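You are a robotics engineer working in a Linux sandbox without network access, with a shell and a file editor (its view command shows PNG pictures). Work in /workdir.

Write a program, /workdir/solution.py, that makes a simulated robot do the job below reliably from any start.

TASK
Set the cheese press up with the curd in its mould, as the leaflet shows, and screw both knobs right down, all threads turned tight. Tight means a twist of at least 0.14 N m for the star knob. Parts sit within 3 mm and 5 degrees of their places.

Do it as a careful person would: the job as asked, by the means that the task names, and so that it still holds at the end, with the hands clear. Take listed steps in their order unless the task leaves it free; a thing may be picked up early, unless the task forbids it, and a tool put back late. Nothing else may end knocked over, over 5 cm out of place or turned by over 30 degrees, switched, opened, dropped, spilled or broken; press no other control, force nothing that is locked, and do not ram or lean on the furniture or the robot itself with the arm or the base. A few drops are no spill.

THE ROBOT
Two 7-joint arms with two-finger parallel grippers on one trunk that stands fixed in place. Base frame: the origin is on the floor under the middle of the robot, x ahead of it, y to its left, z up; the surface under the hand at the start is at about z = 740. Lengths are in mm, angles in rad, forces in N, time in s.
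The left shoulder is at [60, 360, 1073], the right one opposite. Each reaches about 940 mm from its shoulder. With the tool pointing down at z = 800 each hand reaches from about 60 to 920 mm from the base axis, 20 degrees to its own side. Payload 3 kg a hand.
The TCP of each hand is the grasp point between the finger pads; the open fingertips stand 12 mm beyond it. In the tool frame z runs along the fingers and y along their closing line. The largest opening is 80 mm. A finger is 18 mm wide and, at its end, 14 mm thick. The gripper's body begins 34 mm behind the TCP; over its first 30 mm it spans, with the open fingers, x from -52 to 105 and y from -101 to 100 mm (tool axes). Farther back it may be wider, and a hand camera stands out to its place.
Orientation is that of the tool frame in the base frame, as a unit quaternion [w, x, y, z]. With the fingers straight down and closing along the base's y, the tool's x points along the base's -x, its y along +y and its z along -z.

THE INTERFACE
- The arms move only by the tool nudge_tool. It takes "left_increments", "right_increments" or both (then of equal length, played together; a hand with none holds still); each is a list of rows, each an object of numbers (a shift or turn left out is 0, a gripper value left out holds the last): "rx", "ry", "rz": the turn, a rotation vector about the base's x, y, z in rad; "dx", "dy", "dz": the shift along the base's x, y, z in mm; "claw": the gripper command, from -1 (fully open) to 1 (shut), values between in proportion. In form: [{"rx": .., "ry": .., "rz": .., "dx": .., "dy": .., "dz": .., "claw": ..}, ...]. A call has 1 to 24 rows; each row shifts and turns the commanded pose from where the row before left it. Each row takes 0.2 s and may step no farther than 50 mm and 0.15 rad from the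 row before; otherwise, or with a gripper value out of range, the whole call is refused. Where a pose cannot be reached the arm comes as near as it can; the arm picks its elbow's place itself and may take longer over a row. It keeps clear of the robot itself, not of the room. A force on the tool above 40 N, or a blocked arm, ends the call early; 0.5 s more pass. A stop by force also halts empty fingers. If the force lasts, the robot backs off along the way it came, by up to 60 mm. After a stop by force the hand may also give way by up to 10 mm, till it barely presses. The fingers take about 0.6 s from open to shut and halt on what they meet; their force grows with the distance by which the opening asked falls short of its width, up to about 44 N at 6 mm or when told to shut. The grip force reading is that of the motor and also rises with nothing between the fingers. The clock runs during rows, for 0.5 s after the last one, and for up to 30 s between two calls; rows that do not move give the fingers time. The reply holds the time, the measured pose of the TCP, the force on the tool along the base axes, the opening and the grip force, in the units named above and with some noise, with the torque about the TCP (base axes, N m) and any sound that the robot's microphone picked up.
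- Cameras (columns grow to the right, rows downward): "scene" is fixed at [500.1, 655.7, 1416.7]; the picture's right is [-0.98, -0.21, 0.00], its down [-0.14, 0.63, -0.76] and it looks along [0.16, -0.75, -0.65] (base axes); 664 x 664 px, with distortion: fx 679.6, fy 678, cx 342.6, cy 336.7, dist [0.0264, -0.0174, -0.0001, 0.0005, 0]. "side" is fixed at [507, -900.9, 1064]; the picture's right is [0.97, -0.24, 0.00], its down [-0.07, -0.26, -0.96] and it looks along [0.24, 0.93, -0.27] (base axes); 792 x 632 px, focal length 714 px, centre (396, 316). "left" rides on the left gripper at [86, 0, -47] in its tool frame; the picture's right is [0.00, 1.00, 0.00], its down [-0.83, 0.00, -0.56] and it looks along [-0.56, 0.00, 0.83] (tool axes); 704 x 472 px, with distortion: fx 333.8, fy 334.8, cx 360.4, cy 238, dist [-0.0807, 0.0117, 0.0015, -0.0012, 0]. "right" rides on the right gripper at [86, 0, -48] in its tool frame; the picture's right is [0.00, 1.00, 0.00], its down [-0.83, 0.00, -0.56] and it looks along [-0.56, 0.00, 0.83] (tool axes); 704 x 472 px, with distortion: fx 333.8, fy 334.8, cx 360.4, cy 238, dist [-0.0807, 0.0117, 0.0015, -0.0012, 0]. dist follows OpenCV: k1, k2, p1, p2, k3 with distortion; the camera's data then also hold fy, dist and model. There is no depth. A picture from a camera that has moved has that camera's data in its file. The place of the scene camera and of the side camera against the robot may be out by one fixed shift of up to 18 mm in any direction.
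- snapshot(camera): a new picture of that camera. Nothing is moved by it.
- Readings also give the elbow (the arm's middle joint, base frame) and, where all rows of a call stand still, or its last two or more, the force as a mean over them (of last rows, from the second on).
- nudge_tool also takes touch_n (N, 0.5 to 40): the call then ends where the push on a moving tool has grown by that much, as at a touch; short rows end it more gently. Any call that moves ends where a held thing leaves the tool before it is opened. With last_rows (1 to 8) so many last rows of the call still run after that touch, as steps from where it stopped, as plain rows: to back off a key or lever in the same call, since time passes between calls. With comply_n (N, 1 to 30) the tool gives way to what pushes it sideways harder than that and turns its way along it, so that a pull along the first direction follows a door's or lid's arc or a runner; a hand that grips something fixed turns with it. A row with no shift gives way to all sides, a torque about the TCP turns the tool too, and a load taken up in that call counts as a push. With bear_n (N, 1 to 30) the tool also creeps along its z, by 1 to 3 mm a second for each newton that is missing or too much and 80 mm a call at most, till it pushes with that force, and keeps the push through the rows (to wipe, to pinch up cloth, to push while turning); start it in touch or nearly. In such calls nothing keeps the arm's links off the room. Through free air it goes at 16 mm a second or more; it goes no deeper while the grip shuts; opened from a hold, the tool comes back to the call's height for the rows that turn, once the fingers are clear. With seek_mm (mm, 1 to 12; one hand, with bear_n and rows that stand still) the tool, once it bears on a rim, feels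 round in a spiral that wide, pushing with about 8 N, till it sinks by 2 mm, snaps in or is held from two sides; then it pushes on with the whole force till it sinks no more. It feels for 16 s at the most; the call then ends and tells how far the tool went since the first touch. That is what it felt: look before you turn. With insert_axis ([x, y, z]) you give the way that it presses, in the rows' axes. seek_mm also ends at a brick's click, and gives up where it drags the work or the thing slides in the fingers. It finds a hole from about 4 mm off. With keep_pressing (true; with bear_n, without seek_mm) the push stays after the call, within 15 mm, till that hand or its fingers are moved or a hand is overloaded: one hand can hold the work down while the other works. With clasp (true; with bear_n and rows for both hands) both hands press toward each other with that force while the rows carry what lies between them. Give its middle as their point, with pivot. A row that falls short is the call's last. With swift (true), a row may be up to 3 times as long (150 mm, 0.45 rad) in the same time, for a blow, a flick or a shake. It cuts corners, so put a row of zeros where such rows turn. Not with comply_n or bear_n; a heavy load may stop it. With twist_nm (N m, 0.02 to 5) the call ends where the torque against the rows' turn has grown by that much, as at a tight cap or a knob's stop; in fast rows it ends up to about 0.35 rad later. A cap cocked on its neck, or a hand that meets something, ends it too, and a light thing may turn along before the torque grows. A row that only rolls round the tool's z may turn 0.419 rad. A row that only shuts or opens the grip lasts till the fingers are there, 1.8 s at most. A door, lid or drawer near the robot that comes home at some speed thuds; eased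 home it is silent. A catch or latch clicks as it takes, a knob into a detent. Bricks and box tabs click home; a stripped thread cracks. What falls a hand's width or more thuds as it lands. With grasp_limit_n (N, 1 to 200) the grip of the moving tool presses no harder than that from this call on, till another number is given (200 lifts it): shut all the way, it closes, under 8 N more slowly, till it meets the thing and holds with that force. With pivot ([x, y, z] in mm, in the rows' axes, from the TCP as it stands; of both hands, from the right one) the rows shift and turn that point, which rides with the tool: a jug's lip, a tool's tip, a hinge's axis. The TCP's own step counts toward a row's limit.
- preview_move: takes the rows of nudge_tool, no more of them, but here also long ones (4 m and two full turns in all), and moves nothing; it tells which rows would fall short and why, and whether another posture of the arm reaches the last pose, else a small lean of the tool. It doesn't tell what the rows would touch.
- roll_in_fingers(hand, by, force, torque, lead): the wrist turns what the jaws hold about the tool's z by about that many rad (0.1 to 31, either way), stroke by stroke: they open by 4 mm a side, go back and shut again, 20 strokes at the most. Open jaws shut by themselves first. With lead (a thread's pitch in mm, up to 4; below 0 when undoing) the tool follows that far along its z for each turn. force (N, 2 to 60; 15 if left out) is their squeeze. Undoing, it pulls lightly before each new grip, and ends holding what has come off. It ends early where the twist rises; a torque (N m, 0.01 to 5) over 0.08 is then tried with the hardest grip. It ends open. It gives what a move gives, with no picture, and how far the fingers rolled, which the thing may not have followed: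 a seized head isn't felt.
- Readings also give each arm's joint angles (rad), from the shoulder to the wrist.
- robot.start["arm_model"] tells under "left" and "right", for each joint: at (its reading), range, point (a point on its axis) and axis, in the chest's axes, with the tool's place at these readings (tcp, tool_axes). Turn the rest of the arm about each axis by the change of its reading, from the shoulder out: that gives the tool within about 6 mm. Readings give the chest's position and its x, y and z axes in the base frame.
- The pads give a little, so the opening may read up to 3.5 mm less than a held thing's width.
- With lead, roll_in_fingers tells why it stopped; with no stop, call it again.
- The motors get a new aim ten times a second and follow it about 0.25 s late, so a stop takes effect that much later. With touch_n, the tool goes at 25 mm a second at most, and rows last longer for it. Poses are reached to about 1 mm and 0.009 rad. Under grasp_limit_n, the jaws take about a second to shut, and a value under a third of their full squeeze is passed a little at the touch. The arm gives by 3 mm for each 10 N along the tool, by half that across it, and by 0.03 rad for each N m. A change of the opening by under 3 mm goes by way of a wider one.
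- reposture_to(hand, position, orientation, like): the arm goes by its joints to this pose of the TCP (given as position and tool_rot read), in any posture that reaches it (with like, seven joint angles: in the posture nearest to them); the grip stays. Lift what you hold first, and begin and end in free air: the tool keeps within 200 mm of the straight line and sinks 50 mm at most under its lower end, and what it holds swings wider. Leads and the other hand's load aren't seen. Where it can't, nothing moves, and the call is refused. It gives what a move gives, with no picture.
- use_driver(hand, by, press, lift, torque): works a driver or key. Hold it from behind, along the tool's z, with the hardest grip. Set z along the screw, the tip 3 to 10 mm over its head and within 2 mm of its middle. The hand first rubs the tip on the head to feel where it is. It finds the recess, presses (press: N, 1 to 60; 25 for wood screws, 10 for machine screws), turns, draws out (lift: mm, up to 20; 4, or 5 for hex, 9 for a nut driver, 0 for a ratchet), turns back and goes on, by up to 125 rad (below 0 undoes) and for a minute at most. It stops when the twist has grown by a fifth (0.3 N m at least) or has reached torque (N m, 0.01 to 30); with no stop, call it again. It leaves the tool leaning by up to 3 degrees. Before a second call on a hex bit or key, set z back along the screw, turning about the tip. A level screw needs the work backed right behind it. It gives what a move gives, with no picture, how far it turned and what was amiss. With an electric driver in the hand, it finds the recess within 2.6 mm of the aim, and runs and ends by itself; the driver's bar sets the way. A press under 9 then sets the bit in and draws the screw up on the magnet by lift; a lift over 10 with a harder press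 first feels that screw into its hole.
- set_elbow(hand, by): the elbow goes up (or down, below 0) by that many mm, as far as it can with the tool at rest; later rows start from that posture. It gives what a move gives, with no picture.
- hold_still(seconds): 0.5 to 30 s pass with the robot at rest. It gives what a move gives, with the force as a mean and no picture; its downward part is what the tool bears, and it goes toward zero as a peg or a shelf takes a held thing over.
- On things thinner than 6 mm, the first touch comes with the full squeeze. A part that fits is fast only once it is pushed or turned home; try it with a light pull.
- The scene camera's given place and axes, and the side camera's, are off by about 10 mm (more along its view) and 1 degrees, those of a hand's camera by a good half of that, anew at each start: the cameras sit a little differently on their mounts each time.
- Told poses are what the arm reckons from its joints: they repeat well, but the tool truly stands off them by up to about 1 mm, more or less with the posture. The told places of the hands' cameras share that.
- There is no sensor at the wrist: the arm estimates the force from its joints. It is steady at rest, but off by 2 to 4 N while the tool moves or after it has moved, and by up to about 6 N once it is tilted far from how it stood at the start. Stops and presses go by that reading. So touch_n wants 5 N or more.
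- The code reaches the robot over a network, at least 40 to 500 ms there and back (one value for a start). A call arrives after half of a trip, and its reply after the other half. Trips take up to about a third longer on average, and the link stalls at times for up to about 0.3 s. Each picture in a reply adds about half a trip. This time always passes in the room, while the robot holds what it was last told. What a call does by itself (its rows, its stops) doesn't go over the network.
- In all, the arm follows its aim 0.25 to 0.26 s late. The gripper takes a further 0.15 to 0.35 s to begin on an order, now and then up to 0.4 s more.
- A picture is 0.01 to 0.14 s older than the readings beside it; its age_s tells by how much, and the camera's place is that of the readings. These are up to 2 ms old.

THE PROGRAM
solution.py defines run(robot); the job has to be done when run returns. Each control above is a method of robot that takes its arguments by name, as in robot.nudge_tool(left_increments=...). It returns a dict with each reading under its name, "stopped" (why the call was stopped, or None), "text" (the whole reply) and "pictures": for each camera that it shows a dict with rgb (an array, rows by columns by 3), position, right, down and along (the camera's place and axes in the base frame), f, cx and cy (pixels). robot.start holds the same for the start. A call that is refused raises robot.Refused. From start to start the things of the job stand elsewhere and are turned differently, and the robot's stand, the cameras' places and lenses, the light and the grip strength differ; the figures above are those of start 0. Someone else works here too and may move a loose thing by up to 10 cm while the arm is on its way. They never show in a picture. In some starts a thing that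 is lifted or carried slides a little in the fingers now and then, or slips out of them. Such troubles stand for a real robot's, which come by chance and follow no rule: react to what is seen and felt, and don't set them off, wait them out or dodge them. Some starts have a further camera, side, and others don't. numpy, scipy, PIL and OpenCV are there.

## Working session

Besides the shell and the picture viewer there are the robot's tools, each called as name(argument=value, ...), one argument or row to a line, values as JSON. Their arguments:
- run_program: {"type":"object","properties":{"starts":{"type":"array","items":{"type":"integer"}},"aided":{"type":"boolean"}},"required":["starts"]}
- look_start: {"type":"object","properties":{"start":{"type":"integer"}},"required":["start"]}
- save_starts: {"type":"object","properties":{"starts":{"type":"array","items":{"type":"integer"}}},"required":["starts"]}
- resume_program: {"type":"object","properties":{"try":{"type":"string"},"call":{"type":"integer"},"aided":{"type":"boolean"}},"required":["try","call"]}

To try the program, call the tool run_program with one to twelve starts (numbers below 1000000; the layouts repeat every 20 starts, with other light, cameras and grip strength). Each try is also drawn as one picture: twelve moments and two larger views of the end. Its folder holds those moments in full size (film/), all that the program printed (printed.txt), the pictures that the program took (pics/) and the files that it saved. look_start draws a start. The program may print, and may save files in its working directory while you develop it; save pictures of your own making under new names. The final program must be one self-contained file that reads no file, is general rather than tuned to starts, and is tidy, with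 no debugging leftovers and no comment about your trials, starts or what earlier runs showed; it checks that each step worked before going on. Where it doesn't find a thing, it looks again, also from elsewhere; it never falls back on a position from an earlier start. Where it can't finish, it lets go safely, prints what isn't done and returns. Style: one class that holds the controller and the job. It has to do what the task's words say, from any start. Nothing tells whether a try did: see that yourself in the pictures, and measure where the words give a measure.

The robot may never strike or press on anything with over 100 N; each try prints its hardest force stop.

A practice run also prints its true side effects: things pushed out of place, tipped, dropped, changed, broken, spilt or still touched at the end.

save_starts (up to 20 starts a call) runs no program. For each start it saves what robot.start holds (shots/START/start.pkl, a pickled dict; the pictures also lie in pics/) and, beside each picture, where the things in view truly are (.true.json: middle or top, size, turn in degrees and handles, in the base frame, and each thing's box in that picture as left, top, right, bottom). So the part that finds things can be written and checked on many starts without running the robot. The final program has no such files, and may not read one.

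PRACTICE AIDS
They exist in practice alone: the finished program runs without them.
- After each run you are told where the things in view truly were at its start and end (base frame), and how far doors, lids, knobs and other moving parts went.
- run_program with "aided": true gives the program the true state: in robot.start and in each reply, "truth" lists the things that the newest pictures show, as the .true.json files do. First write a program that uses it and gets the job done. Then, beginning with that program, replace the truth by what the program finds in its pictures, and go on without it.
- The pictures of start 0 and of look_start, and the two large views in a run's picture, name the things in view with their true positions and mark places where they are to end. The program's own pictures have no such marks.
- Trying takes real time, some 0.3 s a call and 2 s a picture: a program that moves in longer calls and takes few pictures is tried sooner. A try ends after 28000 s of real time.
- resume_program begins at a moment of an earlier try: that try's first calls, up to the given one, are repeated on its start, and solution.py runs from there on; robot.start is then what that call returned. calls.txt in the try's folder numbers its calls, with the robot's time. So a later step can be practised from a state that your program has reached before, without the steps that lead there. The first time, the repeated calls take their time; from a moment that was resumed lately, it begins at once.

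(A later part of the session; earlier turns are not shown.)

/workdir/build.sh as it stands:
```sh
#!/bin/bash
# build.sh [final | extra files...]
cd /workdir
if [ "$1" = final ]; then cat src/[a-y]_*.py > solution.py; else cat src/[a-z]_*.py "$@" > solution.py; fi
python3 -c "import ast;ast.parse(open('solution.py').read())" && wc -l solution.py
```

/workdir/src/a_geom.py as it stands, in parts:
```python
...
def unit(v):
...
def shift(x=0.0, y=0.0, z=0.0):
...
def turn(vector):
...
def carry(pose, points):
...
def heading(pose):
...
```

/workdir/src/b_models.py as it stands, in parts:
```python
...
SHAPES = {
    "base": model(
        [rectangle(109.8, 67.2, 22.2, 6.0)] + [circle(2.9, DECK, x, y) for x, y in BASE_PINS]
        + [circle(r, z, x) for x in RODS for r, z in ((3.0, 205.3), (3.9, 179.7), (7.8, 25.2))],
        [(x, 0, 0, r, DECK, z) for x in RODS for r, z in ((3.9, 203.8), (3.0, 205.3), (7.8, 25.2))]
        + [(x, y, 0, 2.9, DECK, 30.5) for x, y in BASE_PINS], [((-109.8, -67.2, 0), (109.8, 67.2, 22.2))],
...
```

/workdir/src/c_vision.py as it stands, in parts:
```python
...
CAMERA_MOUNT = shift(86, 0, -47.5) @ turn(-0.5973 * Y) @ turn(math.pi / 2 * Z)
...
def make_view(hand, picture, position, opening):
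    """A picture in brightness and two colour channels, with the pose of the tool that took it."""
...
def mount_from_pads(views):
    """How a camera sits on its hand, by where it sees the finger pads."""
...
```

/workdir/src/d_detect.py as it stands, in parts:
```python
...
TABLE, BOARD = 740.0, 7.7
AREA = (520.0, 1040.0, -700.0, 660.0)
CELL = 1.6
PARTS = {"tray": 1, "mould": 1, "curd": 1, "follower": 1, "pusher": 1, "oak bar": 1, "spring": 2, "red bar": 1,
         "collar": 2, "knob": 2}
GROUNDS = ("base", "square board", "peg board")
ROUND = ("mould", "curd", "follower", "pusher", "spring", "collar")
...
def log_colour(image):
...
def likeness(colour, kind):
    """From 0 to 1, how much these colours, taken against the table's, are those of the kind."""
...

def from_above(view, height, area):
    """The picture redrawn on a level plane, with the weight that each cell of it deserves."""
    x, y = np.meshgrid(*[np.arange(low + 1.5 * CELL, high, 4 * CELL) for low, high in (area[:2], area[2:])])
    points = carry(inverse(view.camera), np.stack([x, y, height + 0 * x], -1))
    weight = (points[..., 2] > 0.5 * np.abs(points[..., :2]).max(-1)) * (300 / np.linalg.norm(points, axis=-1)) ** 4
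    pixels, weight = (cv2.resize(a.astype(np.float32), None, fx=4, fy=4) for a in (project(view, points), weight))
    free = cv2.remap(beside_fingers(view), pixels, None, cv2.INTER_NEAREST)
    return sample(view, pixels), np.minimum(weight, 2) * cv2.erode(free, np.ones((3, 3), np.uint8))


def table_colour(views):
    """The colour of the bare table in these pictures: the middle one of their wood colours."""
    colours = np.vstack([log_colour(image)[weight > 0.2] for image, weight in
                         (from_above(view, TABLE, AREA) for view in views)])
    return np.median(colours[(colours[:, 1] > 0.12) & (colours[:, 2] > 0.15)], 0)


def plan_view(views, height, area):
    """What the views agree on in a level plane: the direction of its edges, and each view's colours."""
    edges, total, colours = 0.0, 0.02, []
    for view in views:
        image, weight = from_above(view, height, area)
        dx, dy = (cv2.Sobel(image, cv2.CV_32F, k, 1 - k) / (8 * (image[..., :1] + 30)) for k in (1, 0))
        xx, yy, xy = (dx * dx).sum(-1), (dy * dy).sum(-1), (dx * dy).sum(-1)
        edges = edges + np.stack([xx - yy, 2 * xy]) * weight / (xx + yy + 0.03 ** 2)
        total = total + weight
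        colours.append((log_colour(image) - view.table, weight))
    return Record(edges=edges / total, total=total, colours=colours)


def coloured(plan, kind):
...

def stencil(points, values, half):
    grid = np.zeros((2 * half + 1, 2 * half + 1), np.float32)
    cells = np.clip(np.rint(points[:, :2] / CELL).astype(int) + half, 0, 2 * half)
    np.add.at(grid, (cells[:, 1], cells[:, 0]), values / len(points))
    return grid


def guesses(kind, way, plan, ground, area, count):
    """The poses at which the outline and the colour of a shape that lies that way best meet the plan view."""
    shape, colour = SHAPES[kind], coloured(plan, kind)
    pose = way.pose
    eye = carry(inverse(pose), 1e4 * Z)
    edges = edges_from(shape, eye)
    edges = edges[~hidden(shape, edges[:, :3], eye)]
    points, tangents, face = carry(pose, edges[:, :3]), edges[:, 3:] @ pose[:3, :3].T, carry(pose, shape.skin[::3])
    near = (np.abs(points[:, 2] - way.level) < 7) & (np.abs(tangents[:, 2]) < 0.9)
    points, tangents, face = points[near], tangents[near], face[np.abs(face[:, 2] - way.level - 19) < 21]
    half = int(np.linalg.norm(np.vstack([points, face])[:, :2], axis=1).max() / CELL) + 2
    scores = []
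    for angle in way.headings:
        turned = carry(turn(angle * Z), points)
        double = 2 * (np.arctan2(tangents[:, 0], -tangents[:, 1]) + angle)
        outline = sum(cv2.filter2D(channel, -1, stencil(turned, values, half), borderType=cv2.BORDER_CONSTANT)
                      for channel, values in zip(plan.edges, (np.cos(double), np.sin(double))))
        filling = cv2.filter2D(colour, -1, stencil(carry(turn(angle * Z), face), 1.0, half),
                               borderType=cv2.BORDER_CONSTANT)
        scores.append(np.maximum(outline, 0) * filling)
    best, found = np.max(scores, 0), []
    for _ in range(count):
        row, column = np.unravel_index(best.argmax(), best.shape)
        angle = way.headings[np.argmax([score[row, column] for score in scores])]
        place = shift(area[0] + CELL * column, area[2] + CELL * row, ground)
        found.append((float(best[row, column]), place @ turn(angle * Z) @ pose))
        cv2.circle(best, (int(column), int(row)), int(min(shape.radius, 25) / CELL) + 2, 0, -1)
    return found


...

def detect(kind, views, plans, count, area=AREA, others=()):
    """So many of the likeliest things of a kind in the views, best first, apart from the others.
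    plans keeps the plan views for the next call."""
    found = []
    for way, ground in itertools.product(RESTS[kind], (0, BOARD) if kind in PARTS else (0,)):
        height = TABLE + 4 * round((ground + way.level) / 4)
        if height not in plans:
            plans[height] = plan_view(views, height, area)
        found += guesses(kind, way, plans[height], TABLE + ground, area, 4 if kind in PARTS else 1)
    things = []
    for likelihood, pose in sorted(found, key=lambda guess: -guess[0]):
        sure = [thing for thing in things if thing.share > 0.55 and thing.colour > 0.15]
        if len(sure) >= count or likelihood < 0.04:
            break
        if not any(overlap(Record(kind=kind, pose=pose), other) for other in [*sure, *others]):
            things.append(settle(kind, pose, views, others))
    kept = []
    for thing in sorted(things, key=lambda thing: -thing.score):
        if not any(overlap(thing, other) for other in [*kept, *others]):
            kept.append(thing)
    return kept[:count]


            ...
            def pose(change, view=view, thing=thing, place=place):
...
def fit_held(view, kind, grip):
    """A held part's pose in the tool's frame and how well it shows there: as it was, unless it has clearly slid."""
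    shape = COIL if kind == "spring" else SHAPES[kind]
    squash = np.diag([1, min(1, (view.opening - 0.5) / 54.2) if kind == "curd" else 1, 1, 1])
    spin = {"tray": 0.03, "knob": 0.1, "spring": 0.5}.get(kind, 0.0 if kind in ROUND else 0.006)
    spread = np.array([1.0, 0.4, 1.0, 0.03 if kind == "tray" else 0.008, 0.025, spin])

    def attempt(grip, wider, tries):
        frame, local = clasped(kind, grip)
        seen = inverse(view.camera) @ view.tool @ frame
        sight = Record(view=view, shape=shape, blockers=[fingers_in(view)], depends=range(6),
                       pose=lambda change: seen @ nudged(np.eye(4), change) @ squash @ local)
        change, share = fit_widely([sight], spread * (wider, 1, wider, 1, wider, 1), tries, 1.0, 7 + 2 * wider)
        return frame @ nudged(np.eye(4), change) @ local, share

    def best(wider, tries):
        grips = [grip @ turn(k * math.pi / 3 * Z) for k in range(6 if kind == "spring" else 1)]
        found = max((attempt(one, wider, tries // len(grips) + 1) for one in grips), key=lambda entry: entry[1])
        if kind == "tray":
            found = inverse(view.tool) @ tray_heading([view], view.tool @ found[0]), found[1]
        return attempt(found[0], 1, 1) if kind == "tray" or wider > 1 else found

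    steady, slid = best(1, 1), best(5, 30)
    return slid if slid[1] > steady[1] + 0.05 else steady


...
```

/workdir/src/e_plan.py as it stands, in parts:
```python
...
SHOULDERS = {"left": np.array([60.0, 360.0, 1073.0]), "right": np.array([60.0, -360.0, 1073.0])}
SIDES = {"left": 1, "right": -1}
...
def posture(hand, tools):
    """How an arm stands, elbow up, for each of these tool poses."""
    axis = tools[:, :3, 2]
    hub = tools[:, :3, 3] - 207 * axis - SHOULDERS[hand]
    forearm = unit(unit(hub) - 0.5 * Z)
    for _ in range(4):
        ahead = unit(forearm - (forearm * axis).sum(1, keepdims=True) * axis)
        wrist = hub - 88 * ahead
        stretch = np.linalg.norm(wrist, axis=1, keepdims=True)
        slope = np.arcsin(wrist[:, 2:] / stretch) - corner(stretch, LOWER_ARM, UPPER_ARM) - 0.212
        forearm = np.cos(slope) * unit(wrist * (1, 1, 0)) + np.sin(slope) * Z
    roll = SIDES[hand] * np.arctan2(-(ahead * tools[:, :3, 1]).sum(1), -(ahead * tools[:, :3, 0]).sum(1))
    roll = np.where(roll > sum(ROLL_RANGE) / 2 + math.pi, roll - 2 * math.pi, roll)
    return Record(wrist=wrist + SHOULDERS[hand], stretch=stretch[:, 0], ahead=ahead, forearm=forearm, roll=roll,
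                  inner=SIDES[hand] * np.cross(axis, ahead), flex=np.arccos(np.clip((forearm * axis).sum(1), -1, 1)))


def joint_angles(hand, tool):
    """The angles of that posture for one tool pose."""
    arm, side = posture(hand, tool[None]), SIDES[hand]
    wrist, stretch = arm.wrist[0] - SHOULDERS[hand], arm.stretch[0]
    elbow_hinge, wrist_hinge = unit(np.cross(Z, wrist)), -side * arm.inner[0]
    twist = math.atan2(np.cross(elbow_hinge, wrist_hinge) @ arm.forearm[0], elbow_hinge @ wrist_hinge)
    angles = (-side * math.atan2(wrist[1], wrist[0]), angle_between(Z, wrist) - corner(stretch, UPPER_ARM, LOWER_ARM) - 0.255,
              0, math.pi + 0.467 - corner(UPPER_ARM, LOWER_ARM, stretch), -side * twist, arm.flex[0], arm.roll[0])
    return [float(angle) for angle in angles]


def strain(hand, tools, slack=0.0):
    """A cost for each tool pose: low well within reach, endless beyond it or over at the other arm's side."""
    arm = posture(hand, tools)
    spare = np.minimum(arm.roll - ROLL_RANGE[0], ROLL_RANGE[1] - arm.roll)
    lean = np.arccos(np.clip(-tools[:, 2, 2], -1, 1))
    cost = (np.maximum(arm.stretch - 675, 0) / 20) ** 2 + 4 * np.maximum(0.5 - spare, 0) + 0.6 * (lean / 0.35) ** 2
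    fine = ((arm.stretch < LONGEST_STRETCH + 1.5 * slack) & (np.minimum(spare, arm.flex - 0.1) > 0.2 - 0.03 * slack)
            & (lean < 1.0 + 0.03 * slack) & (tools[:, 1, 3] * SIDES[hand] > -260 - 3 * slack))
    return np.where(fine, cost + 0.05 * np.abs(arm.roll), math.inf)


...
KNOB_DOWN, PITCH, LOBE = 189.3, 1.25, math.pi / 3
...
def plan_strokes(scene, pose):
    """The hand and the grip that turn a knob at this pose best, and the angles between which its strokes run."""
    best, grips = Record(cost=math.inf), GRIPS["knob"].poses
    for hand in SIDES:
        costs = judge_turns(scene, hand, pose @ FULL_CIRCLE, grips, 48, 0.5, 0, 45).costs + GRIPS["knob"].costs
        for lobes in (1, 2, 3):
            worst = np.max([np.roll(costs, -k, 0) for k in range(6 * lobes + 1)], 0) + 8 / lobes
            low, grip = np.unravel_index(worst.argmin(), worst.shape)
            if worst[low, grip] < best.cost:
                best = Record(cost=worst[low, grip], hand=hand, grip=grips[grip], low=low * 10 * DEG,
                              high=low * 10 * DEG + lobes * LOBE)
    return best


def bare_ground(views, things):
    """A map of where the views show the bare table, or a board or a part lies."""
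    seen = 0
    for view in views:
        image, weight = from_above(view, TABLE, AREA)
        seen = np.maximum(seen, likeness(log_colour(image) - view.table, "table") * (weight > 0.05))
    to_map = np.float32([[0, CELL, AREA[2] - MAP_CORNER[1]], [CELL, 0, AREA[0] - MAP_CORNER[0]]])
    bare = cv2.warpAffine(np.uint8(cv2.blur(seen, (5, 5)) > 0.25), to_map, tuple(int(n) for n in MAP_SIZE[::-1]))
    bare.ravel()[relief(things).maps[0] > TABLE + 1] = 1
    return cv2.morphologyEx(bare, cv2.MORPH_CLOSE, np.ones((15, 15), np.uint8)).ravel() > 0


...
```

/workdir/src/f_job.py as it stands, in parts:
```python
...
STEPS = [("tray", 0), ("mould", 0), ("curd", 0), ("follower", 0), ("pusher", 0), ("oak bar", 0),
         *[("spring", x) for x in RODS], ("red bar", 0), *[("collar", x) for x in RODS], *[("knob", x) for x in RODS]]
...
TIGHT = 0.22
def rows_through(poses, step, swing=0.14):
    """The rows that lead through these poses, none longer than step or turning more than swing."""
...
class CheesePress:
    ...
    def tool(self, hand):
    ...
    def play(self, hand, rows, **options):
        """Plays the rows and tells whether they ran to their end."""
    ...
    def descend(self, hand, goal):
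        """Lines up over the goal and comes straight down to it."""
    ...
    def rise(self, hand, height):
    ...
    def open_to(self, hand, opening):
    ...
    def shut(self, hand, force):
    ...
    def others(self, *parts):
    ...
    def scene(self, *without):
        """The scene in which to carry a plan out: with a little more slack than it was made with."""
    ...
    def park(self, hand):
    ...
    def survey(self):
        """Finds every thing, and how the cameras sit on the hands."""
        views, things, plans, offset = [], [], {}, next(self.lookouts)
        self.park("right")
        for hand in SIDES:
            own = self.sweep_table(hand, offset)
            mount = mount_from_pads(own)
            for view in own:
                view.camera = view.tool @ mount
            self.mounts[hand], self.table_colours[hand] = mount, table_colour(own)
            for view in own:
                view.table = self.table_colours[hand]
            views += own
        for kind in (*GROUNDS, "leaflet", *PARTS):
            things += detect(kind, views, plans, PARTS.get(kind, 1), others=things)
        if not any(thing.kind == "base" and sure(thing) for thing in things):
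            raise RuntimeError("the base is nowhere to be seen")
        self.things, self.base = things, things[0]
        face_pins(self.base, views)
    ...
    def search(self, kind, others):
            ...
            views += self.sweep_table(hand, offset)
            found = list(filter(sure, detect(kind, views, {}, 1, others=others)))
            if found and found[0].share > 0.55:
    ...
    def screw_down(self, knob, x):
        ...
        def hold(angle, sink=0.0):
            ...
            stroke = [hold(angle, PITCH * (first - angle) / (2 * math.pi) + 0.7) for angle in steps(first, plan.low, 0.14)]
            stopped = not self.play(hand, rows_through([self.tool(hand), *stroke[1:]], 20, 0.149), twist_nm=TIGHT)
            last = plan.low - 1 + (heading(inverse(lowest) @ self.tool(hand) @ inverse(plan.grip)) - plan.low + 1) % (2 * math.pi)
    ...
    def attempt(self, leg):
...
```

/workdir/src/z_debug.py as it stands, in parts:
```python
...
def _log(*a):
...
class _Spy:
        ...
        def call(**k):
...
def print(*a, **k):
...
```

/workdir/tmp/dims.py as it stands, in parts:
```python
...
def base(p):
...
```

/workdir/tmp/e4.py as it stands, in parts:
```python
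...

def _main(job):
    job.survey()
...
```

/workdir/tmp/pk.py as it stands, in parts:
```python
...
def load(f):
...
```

```bash
cd /workdir && for s in 40 46 47 49; do echo "--- $s"; grep -m1 "shut w" runs/011_start$s/log.txt; grep -A12 -m1 "screw_down" runs/011_start$s/log.txt | grep "shut w" | head -3; grep -c "stroke" runs/011_start$s/log.txt; grep -B2 -A0 "torque grew" runs/011_start$s/log.txt | grep "stroke\|torque" | sed 's/stopped in row/row/; s/the commanded pose.*//' | cut -c1-110 | head -8; done; grep -n "==\|plan_\|PRINT\|short" runs/011_start41/log.txt | sed -n '/spring/,$p' | cut -c1-200 | tail -48 | head -36
```

```text
--- 40
[77]     shut w 3.8 g 24.7
[556]     shut w 34.6 g 15.1
[561]     shut w 34.6 g 14.5
[566]     shut w 34.6 g 15.0
16
[617]       stroke 23 [597.2, -108.3, 949.5] F [2.9, -9.4, -3.2] T [0.16, 0.12, 0.3] w 33.6
[617]   ! nudge_tool row 14 (left hand): the torque grew by the amount asked; 
[626]       stroke 23 [602.6, -107.8, 947.1] F [4.0, -8.7, -5.1] T [0.11, 0.17, 0.32] w 33.6
[626]   ! nudge_tool row 6 (left hand): the torque grew by the amount asked; 
[630]       stroke 18 [600.3, -106.4, 951.2] F [5.1, -8.9, -2.4] T [0.2, 0.29, 0.28] w 33.6
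[630]   ! nudge_tool row 4 (left hand): the torque grew by the amount asked; 
--- 46
[51]     shut w 3.7 g 26.0
[570]     shut w 34.5 g 15.6
[575]     shut w 34.5 g 15.7
[580]     shut w 34.5 g 15.3
20
--- 47
[50]     shut w 3.8 g 29.8
[530]     shut w 34.6 g 14.4
[535]     shut w 34.6 g 14.4
[540]     shut w 34.6 g 14.1
34
[591]       stroke 23 [783.6, 133.3, 947.2] F [-1.7, 1.8, -0.3] T [-0.06, -0.11, 0.01] w 34.2
[591]   ! nudge_tool row 7 (left hand): the torque grew by the amount asked; 
[595]       stroke 18 [784.4, 133.8, 947.4] F [-0.4, 0.5, -2.2] T [-0.24, 0.01, -0.03] w 34.6
[595]   ! nudge_tool row 3 (left hand): the torque grew by the amount asked; 
[714]       stroke 16 [807.8, -23.8, 949.0] F [0.5, 2.2, 0.6] T [-0.07, -0.14, -0.18] w 34.6
[714]   ! nudge_tool row 6 (right hand): the torque grew by the amount asked; 
[718]       stroke 11 [807.7, -24.6, 949.4] F [-0.2, 1.2, 0.8] T [-0.09, -0.08, -0.05] w 34.2
[718]   ! nudge_tool row 5 (right hand): the torque grew by the amount asked; 
--- 49
[51]     shut w 3.6 g 31.1
[585]     shut w 34.6 g 14.4
[590]     shut w 34.6 g 15.0
[595]     shut w 34.6 g 14.3
29
[631]       stroke 23 [729.6, 67.2, 947.2] F [0.3, 0.2, 0.5] T [0.13, 0.04, 0.18] w 34.6
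[631]   ! nudge_tool row 15 (left hand): the torque grew by the amount asked; 
[650]       stroke 23 [731.2, 69.4, 947.9] F [-1.2, -1.6, -0.6] T [0.23, 0.17, -0.05] w 33.5
[650]   ! nudge_tool row 2 (left hand): the torque grew by the amount asked; 
[654]       stroke 22 [729.5, 67.2, 946.1] F [-0.7, 0.5, -1.1] T [0.19, 0.04, 0.05] w 33.8
[654]   ! nudge_tool row 2 (left hand): the torque grew by the amount asked; 
[760]       stroke 23 [701.0, -89.4, 946.3] F [-0.1, 0.7, 1.1] T [-0.22, -0.17, -0.01] w 33.5
[760]   ! nudge_tool row 8 (right hand): the torque grew by the amount asked; 
413:[704]   short right [-4.   0.3  0. ][-0.  0. -0.] goal [557.2  30.7 987.9] stretch [556.43] roll [0.12] q [0.583, 0.323, 0.096, 1.861, -0.038, 0.955, 0.143]
415:[706] == ('collar', -80.0) held=False t=1435.0 cpu=188
416:[706]     plan_move collar left cost inf lean -24 open 42 spot None
417:[706]     plan_tow left 80.0 cost 28.0 [-4.16 12.18  0.  ][ 0.   0.  -5.3]
423:[723] == ('collar', -80.0) held=False t=1477.5 cpu=198
424:[723]     plan_move collar left cost inf lean -24 open 42 spot None
425:[723]     plan_tow left -80.0 cost 28.0 [  9.34 -11.73   0.  ][ 0.   0.  -4.6]
430:[734]   short left [ 2.1  0.7 -0.3][-0.1  0.1 -0. ] goal [718.8  19.2 988.6] stretch [664.26] roll [-0.21] q [0.375, 0.709, 0.145, 1.246, -0.099, 1.192, -0.162]
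432:[736] == ('collar', -80.0) held=False t=1507.3 cpu=207
433:[736]     plan_move collar left cost inf lean -24 open 42 spot None
434:[736]     plan_tow left 80.0 cost 28.0 [ -6.25 -11.26   0.  ][0.  0.  5.3]
439:[747]   short left [ 0.3  1.1 -1.7][-0.2  0.5 -0. ] goal [554.   33.2 988.4] stretch [517.98] roll [-0.06] q [0.389, 0.225, 0.201, 2.007, -0.045, 0.916, -0.024]
441:[749] == ('collar', -80.0) held=False t=1538.5 cpu=218
442:[749]     plan_move collar left cost inf lean -24 open 42 spot None
443:[749]     plan_tow left -80.0 cost 28.0 [16.16  6.7   0.  ][0.  0.  3.4]
449:[762] == ('collar', -80.0) held=False t=1568.6 cpu=228
450:[762]     plan_move collar left cost inf lean -24 open 42 spot None
451:[762]     plan_tow left 80.0 cost 28.0 [-9.53 11.57  0.  ][ 0.   0.  -4.6]
456:[773]   short left [-3.1  0.  -0.4][-0. -0. -0.] goal [561.4  59.3 988.4] stretch [510.46] roll [-0.13] q [0.349, 0.194, 0.199, 2.049, -0.047, 0.899, -0.089]
458:[775] == ('collar', -80.0) held=False t=1600.3 cpu=238
459:[775]     plan_move collar left cost inf lean -24 open 42 spot None
460:[775]     plan_tow left -80.0 cost 28.0 [16.58  5.56  0.  ][0.  0.  3.4]
466:[788] == ('collar', -80.0) held=False t=1629.9 cpu=247
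467:[788]     plan_move collar left cost inf lean -24 open 42 spot None
468:[788]     plan_tow left 80.0 cost 28.0 [ -5.35 -11.71   0.  ][0.  0.  5.3]
474:[801] == ('collar', -80.0) held=False t=1665.0 cpu=262
475:[801]     plan_move collar left cost inf lean -24 open 42 spot None
476:[801]     plan_tow left 80.0 cost 28.0 [-15.54  -8.03   0.  ][0.  0.  3.4]
481:[812]   short left [-3.7 -0.4 -0.5][ 0. -0. -0.] goal [557.6  32.5 988.4] stretch [521.41] roll [0.11] q [0.396, 0.225, 0.199, 2.005, -0.056, 0.913, 0.148]
483:[814] == ('collar', -80.0) held=False t=1694.4 cpu=272
484:[814]     plan_move collar left cost inf lean -24 open 42 spot None
485:[814]     plan_tow left -80.0 cost 28.0 [19.96  1.28  0.  ][0. 0. 0.]
491:[827] == ('collar', -80.0) held=False t=1722.0 cpu=279
492:[827]     plan_move collar left cost inf lean -24 open 42 spot None
493:[827]     plan_tow left 80.0 cost 28.0 [-10.47  10.72   0.  ][ 0.   0.  -4.6]
498:[838]   short left [-2.6 -0.7 -0.9][0.4 0.4 0. ] goal [567.7  59.2 987.8] stretch [514.85] roll [-0.06] q [0.342, 0.215, 0.206, 2.023, -0.058, 0.909, -0.014]
```

```bash
cd /workdir && cat > tmp/hang.py <<'E'
from dev import *
import json,faulthandler,time
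faulthandler.dump_traceback_later(100,exit=True)
d='runs/011_start43/pics/'; views=[]
for hand in SIDES:
    own=[]
    for f in sorted(glob.glob(d+f'*_{hand}.png'))[1:]:
        j=json.load(open(f[:-3]+'json')); j['rgb']=cv2.imread(f)[:,:,::-1]
        R=np.array([j['right'],j['down'],j['along']]).T@CAMERA_MOUNT[:3,:3].T
        own.append(make_view(hand,j,np.array(j['position'])-R@CAMERA_MOUNT[:3,3],80))
    m=mount_from_pads(own)
    for v in own: v.camera=v.tool@m
    tc=table_colour(own)
    for v in own: v.table=tc
    views+=own
things=[];plans={}
for kind in (*GROUNDS,'leaflet',*PARTS):
    t0=time.time(); r=detect(kind,views,plans,PARTS.get(kind,1),others=things); things+=r
    print(kind,[(t.pose[:3,3].round(),round(t.share,2)) for t in r],round(time.time()-t0,1),flush=True)
E
OMP_NUM_THREADS=1 python3 tmp/hang.py 2>&1 | tail -30; tail -3 runs/011_start43/calls.txt
```

```text
base [(array([773., -96., 741.]), 0.63)] 2.2
square board [(array([747., 206., 739.]), 0.66)] 1.1
peg board [(array([ 751., -367.,  740.]), 0.73)] 1.9
leaflet [(array([922., -59., 743.]), 0.72)] 1.0
tray [(array([888., 258., 747.]), 0.63)] 2.1
mould [(array([767., 143., 748.]), 0.6)] 1.2
curd [(array([569., 304., 740.]), 0.43)] 2.6
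follower [(array([588.,  17., 740.]), 0.64)] 0.3
pusher [(array([611., 161., 745.]), 0.59)] 0.9
oak bar [(array([ 920., -435.,  747.]), 0.64)] 3.2
spring [(array([ 558., -328.,  740.]), 0.76), (array([ 554., -109.,  739.]), 0.73)] 0.5
red bar [(array([ 787., -368.,  748.]), 0.8)] 3.6
collar [(array([ 566., -281.,  740.]), 0.67), (array([ 698., -521.,  741.]), 0.67)] 0.4
knob [(array([ 637., -386.,  748.]), 0.68), (array([ 603., -215.,  739.]), 0.67)] 0.5
35 51.5 s nudge_tool
36 52.8 s hold_still
37 53.1 s snapshot
```

```bash
cd /workdir && free -m; cat /sys/fs/cgroup/memory.max /sys/fs/cgroup/memory.peak /sys/fs/cgroup/memory.events 2>&1; dmesg 2>/dev/null | tail -5; echo "import resource; print(resource.getrusage(0).ru_maxrss/1e3,'MB',len(plans),[ (a.dtype,a.shape) for a in (plans[748].edges,plans[748].total,*plans[748].colours[0])])" >> tmp/hang.py; OMP_NUM_THREADS=1 python3 tmp/hang.py 2>&1 | tail -1; grep -n "PRINT\|plan_tow\|plan_move" runs/011_start41/log.txt | cut -c1-130 | head -24
```

```text
               total        used        free      shared  buff/cache   available
Mem:            3984         330        3539          13         338        3654
Swap:              0           0           0
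cat: /sys/fs/cgroup/memory.max: No such file or directory
cat: /sys/fs/cgroup/memory.peak: No such file or directory
cat: /sys/fs/cgroup/memory.events: No such file or directory
821.48 MB 13 [(dtype('float32'), (2, 852, 324)), (dtype('float32'), (852, 324)), (dtype('float32'), (852, 324, 3)), (dtype('float32'), (852, 324))]
24:[37]     plan_move tray left cost 4.8 lean -10 open 17 spot None
46:[71]     plan_move mould left cost 1.2 lean -6 open 80 spot None
69:[104]     plan_move curd left cost 3.2 lean -6 open 74 spot None
88:[133]     plan_move follower left cost 1.4 lean -6 open 36 spot None
110:[165]     plan_move pusher left cost 1.2 lean -12 open 55.6 spot None
114:[174] PRINT Setback: the pusher is not where it was
119:[191]     plan_move pusher left cost 1.2 lean -12 open 55.6 spot None
141:[224]     plan_move oak bar right cost 8.7 lean 6 open 70 spot None
173:[298] PRINT Setback: the base was not where it had been
196:[355] PRINT Setback: the base was not where it had been
202:[366]     plan_move oak bar right cost 2.7 lean 18 open 70 spot None
224:[400]     plan_move spring right cost 10.2 lean 36 open 35.6 spot None
238:[422] PRINT Setback: the right hand did not get through: it fell short
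248:[431] PRINT Setback: the right hand did not get through: it fell short
256:[442]     plan_move spring left cost 6.5 lean 30 open 35.6 spot None
276:[477]     plan_move spring right cost 0.8 lean -0 open 35.6 spot None
295:[510]     plan_move red bar right cost 1.0 lean 12 open 54 spot None
319:[546]     plan_move collar left cost inf lean -24 open 42 spot None
320:[546]     plan_tow left 80.0 cost 29.6 [-114.23   26.78    0.  ][ 0.   0.  -8.6]
328:[564]     plan_move collar left cost inf lean -24 open 42 spot None
329:[564]     plan_tow left -80.0 cost 28.1 [-1.3  12.47  0.  ][0.  0.  5.4]
338:[577]     plan_move collar left cost inf lean -24 open 42 spot None
339:[577]     plan_tow left 80.0 cost 28.0 [-15.74  -7.63   0.  ][0.  0.  3.4]
347:[590]     plan_move collar left cost inf lean -24 open 42 spot None
```

```bash
cd /workdir && python3 - <<'E'
s=open('src/d_detect.py').read()
a=s.index("def plan_view("); b=s.index("def stencil(")
s=s[:a]+'''def plan_view(views, kind, height):
    """What the views agree on in a level plane: the direction of its edges, and where it has the kind's colour."""
    edges, colour, total = 0.0, 0.0, 0.02
    for view in views:
        image, weight = from_above(view, height)
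        dx, dy = (cv2.Sobel(image, cv2.CV_32F, k, 1 - k) / (8 * (image[..., :1] + 30)) for k in (1, 0))
        xx, yy, xy = (dx * dx).sum(-1), (dy * dy).sum(-1), (dx * dy).sum(-1)
        edges = edges + np.stack([xx - yy, 2 * xy]) * weight / (xx + yy + 0.03 ** 2)
        colour = colour + likeness(log_colour(image) - view.table, kind) * weight
        total = total + weight
    return Record(edges=edges / total, colour=colour / total)


'''+s[b:]
s=s.replace("def from_above(view, height, area):","def from_above(view, height):").replace("for low, high in (area[:2], area[2:])","for low, high in (AREA[:2], AREA[2:])")
s=s.replace('''    colours = np.vstack([log_colour(image)[weight > 0.2] for image, weight in
                         (from_above(view, TABLE, AREA) for view in views)])''','''    colours = np.vstack([log_colour(image)[weight > 0.2] for image, weight in (from_above(view, TABLE) for view in views)])''')
s=s.replace("def guesses(kind, way, plan, ground, area, count):","def guesses(kind, way, views, ground, count):")
s=s.replace('''    shape, colour = SHAPES[kind], coloured(plan, kind)
    pose = way.pose
''','''    shape, pose, plan = SHAPES[kind], way.pose, plan_view(views, kind, ground + way.level)
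''')
s=s.replace("filling = cv2.filter2D(colour, -1,","filling = cv2.filter2D(plan.colour, -1,")
s=s.replace("shift(area[0] + CELL * column, area[2] + CELL * row, ground)","shift(AREA[0] + CELL * column, AREA[2] + CELL * row, ground)")
s=s.replace('''def detect(kind, views, plans, count, area=AREA, others=()):
    """So many of the likeliest things of a kind in the views, best first, apart from the others.
    plans keeps the plan views for the next call."""''','''def detect(kind, views, count, others):
    """So many of the likeliest things of a kind in the views, best first, apart from the others."""''')
s=s.replace('''        height = TABLE + 4 * round((ground + way.level) / 4)
        if height not in plans:
            plans[height] = plan_view(views, height, area)
        found += guesses(kind, way, plans[height], TABLE + ground, area, 4 if kind in PARTS else 1)''','''        found += guesses(kind, way, views, TABLE + ground, 4 if kind in PARTS else 1)''')
s=s.replace('''    return slid if slid[1] > steady[1] + 0.05 else steady
''','''    found, share = slid if slid[1] > steady[1] + 0.05 else steady
    return found @ turn(-heading(inverse(grip) @ found) * (kind in ROUND) * Z), share
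''')
open('src/d_detect.py','w').write(s)

s=open('src/e_plan.py').read()
s=s.replace("from_above(view, TABLE, AREA)","from_above(view, TABLE)")
s=s.replace("for lobes in (1, 2, 3):","for lobes in (1, 2):").replace("+ 8 / lobes","+ 6 / lobes")
s=s.replace('''    return Record(wrist=wrist + SHOULDERS[hand], stretch=stretch[:, 0], ahead=ahead, forearm=forearm, roll=roll,
                  inner=SIDES[hand] * np.cross(axis, ahead), flex=''','''    elbow_hinge, wrist_hinge = unit(np.cross(Z, wrist)), np.cross(ahead, axis)
    twist = np.arctan2((np.cross(wrist_hinge, elbow_hinge) * forearm).sum(1), (wrist_hinge * elbow_hinge).sum(1))
    return Record(wrist=wrist + SHOULDERS[hand], stretch=stretch[:, 0], ahead=ahead, forearm=forearm, roll=roll,
                  inner=-SIDES[hand] * wrist_hinge, twist=SIDES[hand] * twist,
                  flex=''')
s=s.replace('''    elbow_hinge, wrist_hinge = unit(np.cross(Z, wrist)), -side * arm.inner[0]
    twist = math.atan2(np.cross(elbow_hinge, wrist_hinge) @ arm.forearm[0], elbow_hinge @ wrist_hinge)
''','').replace("-side * twist, arm.flex[0]","arm.twist[0], arm.flex[0]")
s=s.replace('''            & (lean < 1.0 + 0.03 * slack) &''','''            & (np.abs(arm.twist) < 1.3 + 0.06 * slack) & (lean < 1.0 + 0.03 * slack) &''')
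s=s.replace("return np.where(fine, cost + 0.05 * np.abs(arm.roll), math.inf)","return np.where(fine, cost + 0.05 * np.abs(arm.roll) + 4 * np.maximum(np.abs(arm.twist) - 0.8, 0), math.inf)")
open('src/e_plan.py','w').write(s)

s=open('src/f_job.py').read()
s=s.replace("views, things, plans, offset = [], [], {}, next","views, things, offset = [], [], next").replace("detect(kind, views, plans, PARTS.get(kind, 1), others=things)","detect(kind, views, PARTS.get(kind, 1), things)").replace("detect(kind, views, {}, 1, others=others)","detect(kind, views, 1, others)")
s=s.replace('''            stopped = not self.play(hand, rows_through([self.tool(hand), *stroke[1:]], 20, 0.149), twist_nm=TIGHT)''','''            stopped = not self.play(hand, rows_through([hold(first), *stroke[1:]], 20, 0.149), twist_nm=TIGHT)''')
open('src/f_job.py','w').write(s)
s=open('tmp/hang.py').read().replace("detect(kind,views,plans,PARTS.get(kind,1),others=things)","detect(kind,views,PARTS.get(kind,1),things)").split("import resource")[0]+"import resource; print(resource.getrusage(0).ru_maxrss/1e3,'MB')\n"
open('tmp/hang.py','w').write(s)
E
OMP_NUM_THREADS=1 python3 tmp/hang.py 2>&1 | tail -15; python3 tmp/q.py | tail -4
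cat > tmp/e5.py <<'E'


def _probe(job, hand, force, n, step=0.06):
    job.shut(hand, force)
    out = []
    for k in range(n):
        job.play(hand, ([{"rz": -step}] if k else []) + [{}] * 6)
        r = job.reading
        out.append(f"{r[hand + '_ft_torque'][2]:.2f}/{r[hand + '_grip_width']:.1f}")
        if r["stopped"]:
            break
    _log("probe", force, job.reading[hand + "_grip_force"], " ".join(out), job.reading[hand + "_position"])
    job.open_to(hand, 48)
    job.play(hand, [{"rz": step}] * (n - 1) + [{}] * 6)
    _log("   free", job.reading[hand + "_ft_torque"])


def _main(job):
    job.survey()
    x = min(RODS, key=lambda x: carry(job.base.pose, (x, 0, 0))[0] + 0.3 * carry(job.base.pose, (x, 0, 0))[1])
    STEPS[:] = [("knob", x)]
    global RODS
    RODS = (x, x)
    for _ in range(8):
        if job.tightened:
            break
        job.attempt(job.next_leg)
    hand, knob = job.busy, job.fitted[-1]
    plan = plan_strokes(job.scene(knob), job.base.pose @ shift(x, 0, KNOB_DOWN))
    first = plan.high + 0.1 - (plan.high + 0.1 + heading(job.base.pose) - heading(knob.pose)) % LOBE
    tool = shift(*knob.pose[:3, 3]) @ turn((heading(job.base.pose) + first) * Z) @ plan.grip
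    job.descend(hand, tool)
    for force, n in ((15, 20), (25, 10), (200, 10)):
        _probe(job, hand, force, n)
    job.rise(hand, 50)
    job.park(hand)
E
sed -i 's/^def _main(job):/def _main(job):\n    global RODS/; /^    global RODS$/{x;s/^/x/;/^xx$/{x;d};x}' tmp/e5.py; python3 - <<'E'
s=open('/workdir/tmp/e5.py').read()
s=s.replace("    STEPS[:] = [(\"knob\", x)]\n    global RODS\n","    STEPS[:] = [(\"knob\", x)]\n")
open('/workdir/tmp/e5.py','w').write(s); print(s[s.index('def _main'):][:330])
E
./build.sh tmp/e5.py
```

```text
base [(array([773., -96., 741.]), 0.63)] 2.1
square board [(array([747., 206., 739.]), 0.66)] 1.0
peg board [(array([ 751., -367.,  740.]), 0.73)] 1.7
leaflet [(array([920., -46., 744.]), 0.76)] 0.9
tray [(array([888., 258., 747.]), 0.63)] 2.2
mould [(array([767., 143., 748.]), 0.6)] 1.1
curd [(array([569., 304., 740.]), 0.43)] 2.3
follower [(array([588.,  17., 740.]), 0.64)] 0.5
pusher [(array([611., 161., 745.]), 0.59)] 0.9
oak bar [(array([ 920., -435.,  747.]), 0.64)] 3.6
spring [(array([ 558., -328.,  740.]), 0.76), (array([ 554., -109.,  739.]), 0.73)] 0.6
red bar [(array([ 787., -368.,  748.]), 0.8)] 3.4
collar [(array([ 566., -281.,  740.]), 0.67), (array([ 698., -521.,  741.]), 0.67)] 0.7
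knob [(array([ 637., -386.,  748.]), 0.68), (array([ 603., -215.,  739.]), 0.67)] 0.8
294.16 MB
right [ 0.05   0.216  0.     2.082 -0.207  1.167  1.929] [ 0.009 -0.064 -0.227 -0.    -0.    -0.   ] [inf]
right [0.536 0.526 0.    1.993 0.297 0.328 2.06 ] [-0.14   0.443 -0.146  0.002  0.     0.001] [inf]
right [ 0.484  0.732  0.     1.852 -0.048  0.385 -0.161] [ 0.014  0.009 -0.233 -0.    -0.    -0.   ] [0.155]
right [-0.049  0.392  0.     2.159 -0.485  0.742 -1.371] [ 0.044 -0.134 -0.185 -0.001 -0.    -0.   ] [0.609]
def _main(job):
    global RODS
    job.survey()
    x = min(RODS, key=lambda x: carry(job.base.pose, (x, 0, 0))[0] + 0.3 * carry(job.base.pose, (x, 0, 0))[1])
    STEPS[:] = [("knob", x)]
    RODS = (x, x)
    for _ in range(8):
        if job.tightened:
            break
        job.attempt(job.next_leg)
    hand, knob = job.b
1943 solution.py
```

run_program(
  starts=[40,46,49],
)

```text
start 40: the program ran to its end; ended at 679 s after 268 calls; force stops 0; side effects: none; picture: runs/012_start40/film.png
truly, at the start (base frame, mm): cheese press base middle [603.0, -19.0, 843.0], turned 90.0 degrees; whey tray middle [799.0, 290.0, 757.0], turned -92.0 degrees; cheese mould middle [858.0, 148.0, 780.0], turned 25.0 degrees; fresh curd middle [676.0, 321.0, 772.0], turned -92.0 degrees; cheese follower middle [568.0, 177.0, 754.0], turned -90.0 degrees; pusher block middle [797.0, 57.0, 757.0], turned -50.0 degrees; oak pressure bar middle [922.0, -325.0, 755.0], turned -175.0 degrees; red cross bar middle [785.0, -315.0, 754.0], turned -90.0 degrees; press spring middle [836.0, -440.0, 755.0], turned -116.0 degrees; brass collar middle [672.0, -203.0, 752.0], turned -93.0 degrees; press spring middle [565.0, -230.0, 755.0],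 turned 175.0 degrees; brass collar middle [718.0, -263.0, 752.0], turned 156.0 degrees; star knob middle [570.0, -176.0, 749.0], turned -163.0 degrees; star knob middle [611.0, -274.0, 750.0], turned 174.0 degrees; cheese mould board middle [749.0, 237.0, 744.0], turned -92.0 degrees; press spring board middle [750.0, -315.0, 750.0], turned -90.0 degrees
truly, at the end (base frame, mm): cheese press base middle [602.0, -17.0, 843.0], turned 90.0 degrees; whey tray middle [799.0, 290.0, 757.0], turned -92.0 degrees; cheese mould middle [858.0, 148.0, 780.0], turned 25.0 degrees; fresh curd middle [676.0, 321.0, 772.0], turned -92.0 degrees; cheese follower middle [568.0, 177.0, 754.0], turned -90.0 degrees; pusher block middle [797.0, 57.0, 757.0], turned -50.0 degrees; oak pressure bar middle [922.0, -325.0, 755.0], turned -175.0 degrees; red cross bar middle [785.0, -315.0, 754.0], turned -90.0 degrees; press spring middle [836.0, -440.0, 755.0], turned -116.0 degrees; brass collar middle [672.0, -203.0, 752.0], turned -93.0 degrees; press spring middle [565.0, -230.0, 755.0], turned 175.0 degrees; brass collar middle [718.0, -263.0, 752.0], turned 156.0 degrees; star knob middle [603.0, -97.0, 939.0], turned -180.0 degrees; star knob middle [611.0, -274.0, 750.0], turned 174.0 degrees; orange t-shirt middle [671.0, 511.0, 751.0], its own corners (two of the hem, then the upper outer ends) [[790.0, 535.0, 753.0], [788.0, 469.0, 749.0], [702.0, 441.0, 749.0], [703.0, 584.0, 751.0]], the middle of its top edge [796.0, 514.0, 748.0], 27% lying open
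Setback: the knob does not get tight

start 46: the program ran to its end; ended at 607 s after 260 calls; force stops 0; side effects: press knob0 is still touched; picture: runs/012_start46/film.png
truly, at the start (base frame, mm): cheese press base middle [765.0, -90.0, 843.0], turned -90.0 degrees; whey tray middle [837.0, 251.0, 757.0], turned 6.0 degrees; cheese mould middle [866.0, 96.0, 778.0], turned -102.0 degrees; fresh curd middle [682.0, 296.0, 772.0], turned -94.0 degrees; cheese follower middle [623.0, -5.0, 754.0], turned -76.0 degrees; pusher block middle [878.0, -136.0, 757.0], turned -143.0 degrees; oak pressure bar middle [917.0, -403.0, 755.0], turned -24.0 degrees; red cross bar middle [747.0, -447.0, 754.0], turned -87.0 degrees; press spring middle [831.0, -497.0, 755.0], turned 178.0 degrees; brass collar middle [591.0, -266.0, 744.0], turned -1.0 degrees; press spring middle [593.0, -346.0, 755.0], turned -176.0 degrees; brass collar middle [648.0, -580.0, 744.0], turned 52.0 degrees; star knob middle [650.0, -266.0, 757.0], turned 84.0 degrees; star knob middle [622.0, -495.0, 749.0], turned 13.0 degrees; press spring board middle [759.0, -342.0, 750.0], turned -91.0 degrees; cheese mould board middle [752.0, 210.0, 744.0], turned -94.0 degrees
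truly, at the end (base frame, mm): cheese press base middle [796.0, -104.0, 843.0], turned -72.0 degrees; whey tray middle [837.0, 251.0, 757.0], turned 6.0 degrees; cheese mould middle [866.0, 96.0, 778.0], turned -102.0 degrees; fresh curd middle [682.0, 296.0, 772.0], turned -94.0 degrees; cheese follower middle [623.0, -5.0, 754.0], turned -76.0 degrees; pusher block middle [895.0, -132.0, 757.0], turned -151.0 degrees; oak pressure bar middle [917.0, -404.0, 755.0], turned -23.0 degrees; red cross bar middle [747.0, -449.0, 754.0], turned -87.0 degrees; press spring middle [831.0, -497.0, 755.0], turned 178.0 degrees; brass collar middle [591.0, -266.0, 744.0], turned -1.0 degrees; press spring middle [593.0, -346.0, 755.0], turned -176.0 degrees; brass collar middle [648.0, -580.0, 744.0], turned 52.0 degrees; star knob middle [620.0, -410.0, 993.0], turned 90.0 degrees; star knob middle [821.0, -180.0, 939.0], turned 7.0 degrees; press spring board middle [760.0, -344.0, 750.0], turned -91.0 degrees; orange t-shirt middle [671.0, 461.0, 751.0], its own corners (two of the hem, then the upper outer ends) [[790.0, 485.0, 753.0], [788.0, 419.0, 749.0], [702.0, 391.0, 749.0], [703.0, 534.0, 751.0]], the middle of its top edge [796.0, 464.0, 748.0], 27% lying open
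Setback: the knob is not where it was
Setback: the knob does not get tight
Setback: the knob is not where it was
Setback: the base was not where it had been
Traceback (most recent call last):
  File "solution.py", line 1902, in run
    _main(job) if "_main" in globals() else job.run()
    ~~~~~^^^^^
  File "solution.py", line 1935, in _main
    hand, knob = job.busy, job.fitted[-1]
                           ~~~~~~~~~~^^^^
IndexError: list index out of range

start 49: the program ran to its end; ended at 353 s after 176 calls; force stops 0; side effects: press knob1 is still touched; picture: runs/012_start49/film.png
truly, at the start (base frame, mm): cheese press base middle [696.0, -60.0, 843.0], turned -74.0 degrees; whey tray middle [888.0, 329.0, 755.0], turned -167.0 degrees; cheese mould middle [797.0, 188.0, 780.0], turned 121.0 degrees; fresh curd middle [675.0, 327.0, 772.0], turned -90.0 degrees; cheese follower middle [572.0, 134.0, 754.0], turned -84.0 degrees; pusher block middle [792.0, 103.0, 762.0], turned 115.0 degrees; oak pressure bar middle [831.0, -206.0, 757.0], turned 90.0 degrees; red cross bar middle [785.0, -315.0, 754.0], turned -90.0 degrees; press spring middle [882.0, -181.0, 755.0], turned 58.0 degrees; brass collar middle [819.0, -472.0, 744.0], turned -111.0 degrees; press spring middle [751.0, -324.0, 763.0], turned 78.0 degrees; brass collar middle [565.0, -292.0, 744.0], turned 24.0 degrees; star knob middle [634.0, -302.0, 757.0], turned -69.0 degrees; star knob middle [605.0, -375.0, 750.0], turned -120.0 degrees; press spring board middle [750.0, -315.0, 750.0], turned -90.0 degrees; cheese mould board middle [750.0, 245.0, 744.0], turned -90.0 degrees
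truly, at the end (base frame, mm): cheese press base middle [689.0, -70.0, 843.0], turned -80.0 degrees; whey tray middle [888.0, 329.0, 755.0], turned -167.0 degrees; cheese mould middle [797.0, 188.0, 780.0], turned 121.0 degrees; fresh curd middle [675.0, 327.0, 772.0], turned -90.0 degrees; cheese follower middle [572.0, 134.0, 754.0], turned -84.0 degrees; pusher block middle [792.0, 103.0, 762.0], turned 115.0 degrees; oak pressure bar middle [831.0, -206.0, 757.0], turned 90.0 degrees; red cross bar middle [785.0, -315.0, 754.0], turned -90.0 degrees; press spring middle [882.0, -181.0, 755.0], turned 58.0 degrees; brass collar middle [819.0, -472.0, 744.0], turned -111.0 degrees; press spring middle [751.0, -324.0, 763.0], turned 77.0 degrees; brass collar middle [565.0, -292.0, 744.0], turned 24.0 degrees; star knob middle [702.0, -149.0, 944.0], turned -101.0 degrees; star knob middle [702.0, -149.0, 962.0], turned -50.0 degrees; press spring board middle [750.0, -315.0, 750.0], turned -90.0 degrees; orange t-shirt middle [670.0, 511.0, 751.0], its own corners (two of the hem, then the upper outer ends) [[790.0, 535.0, 753.0], [788.0, 470.0, 749.0], [702.0, 441.0, 749.0], [703.0, 584.0, 751.0]], the middle of its top edge [795.0, 514.0, 748.0], 27% lying open
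Setback: the knob is not where it was
Setback: the knob is not where it was
Setback: the right hand did not get through: stopped in row 1 (right hand): the force on the tool changed by as much as was asked; the commanded pose now lies on the row's line, as far along as the tool got
Setback: the right hand did not get through: stopped in row 1 (right hand): the force on the tool changed by as much as was asked; the commanded pose now lies on the row's line, as far along as the tool got
Traceback (most recent call last):
  File "solution.py", line 1902, in run
    _main(job) if "_main" in globals() else job.run()
    ~~~~~^^^^^
  File "solution.py", line 1935, in _main
    hand, knob = job.busy, job.fitted[-1]
                           ~~~~~~~~~~^^^^
IndexError: list index out of range
```

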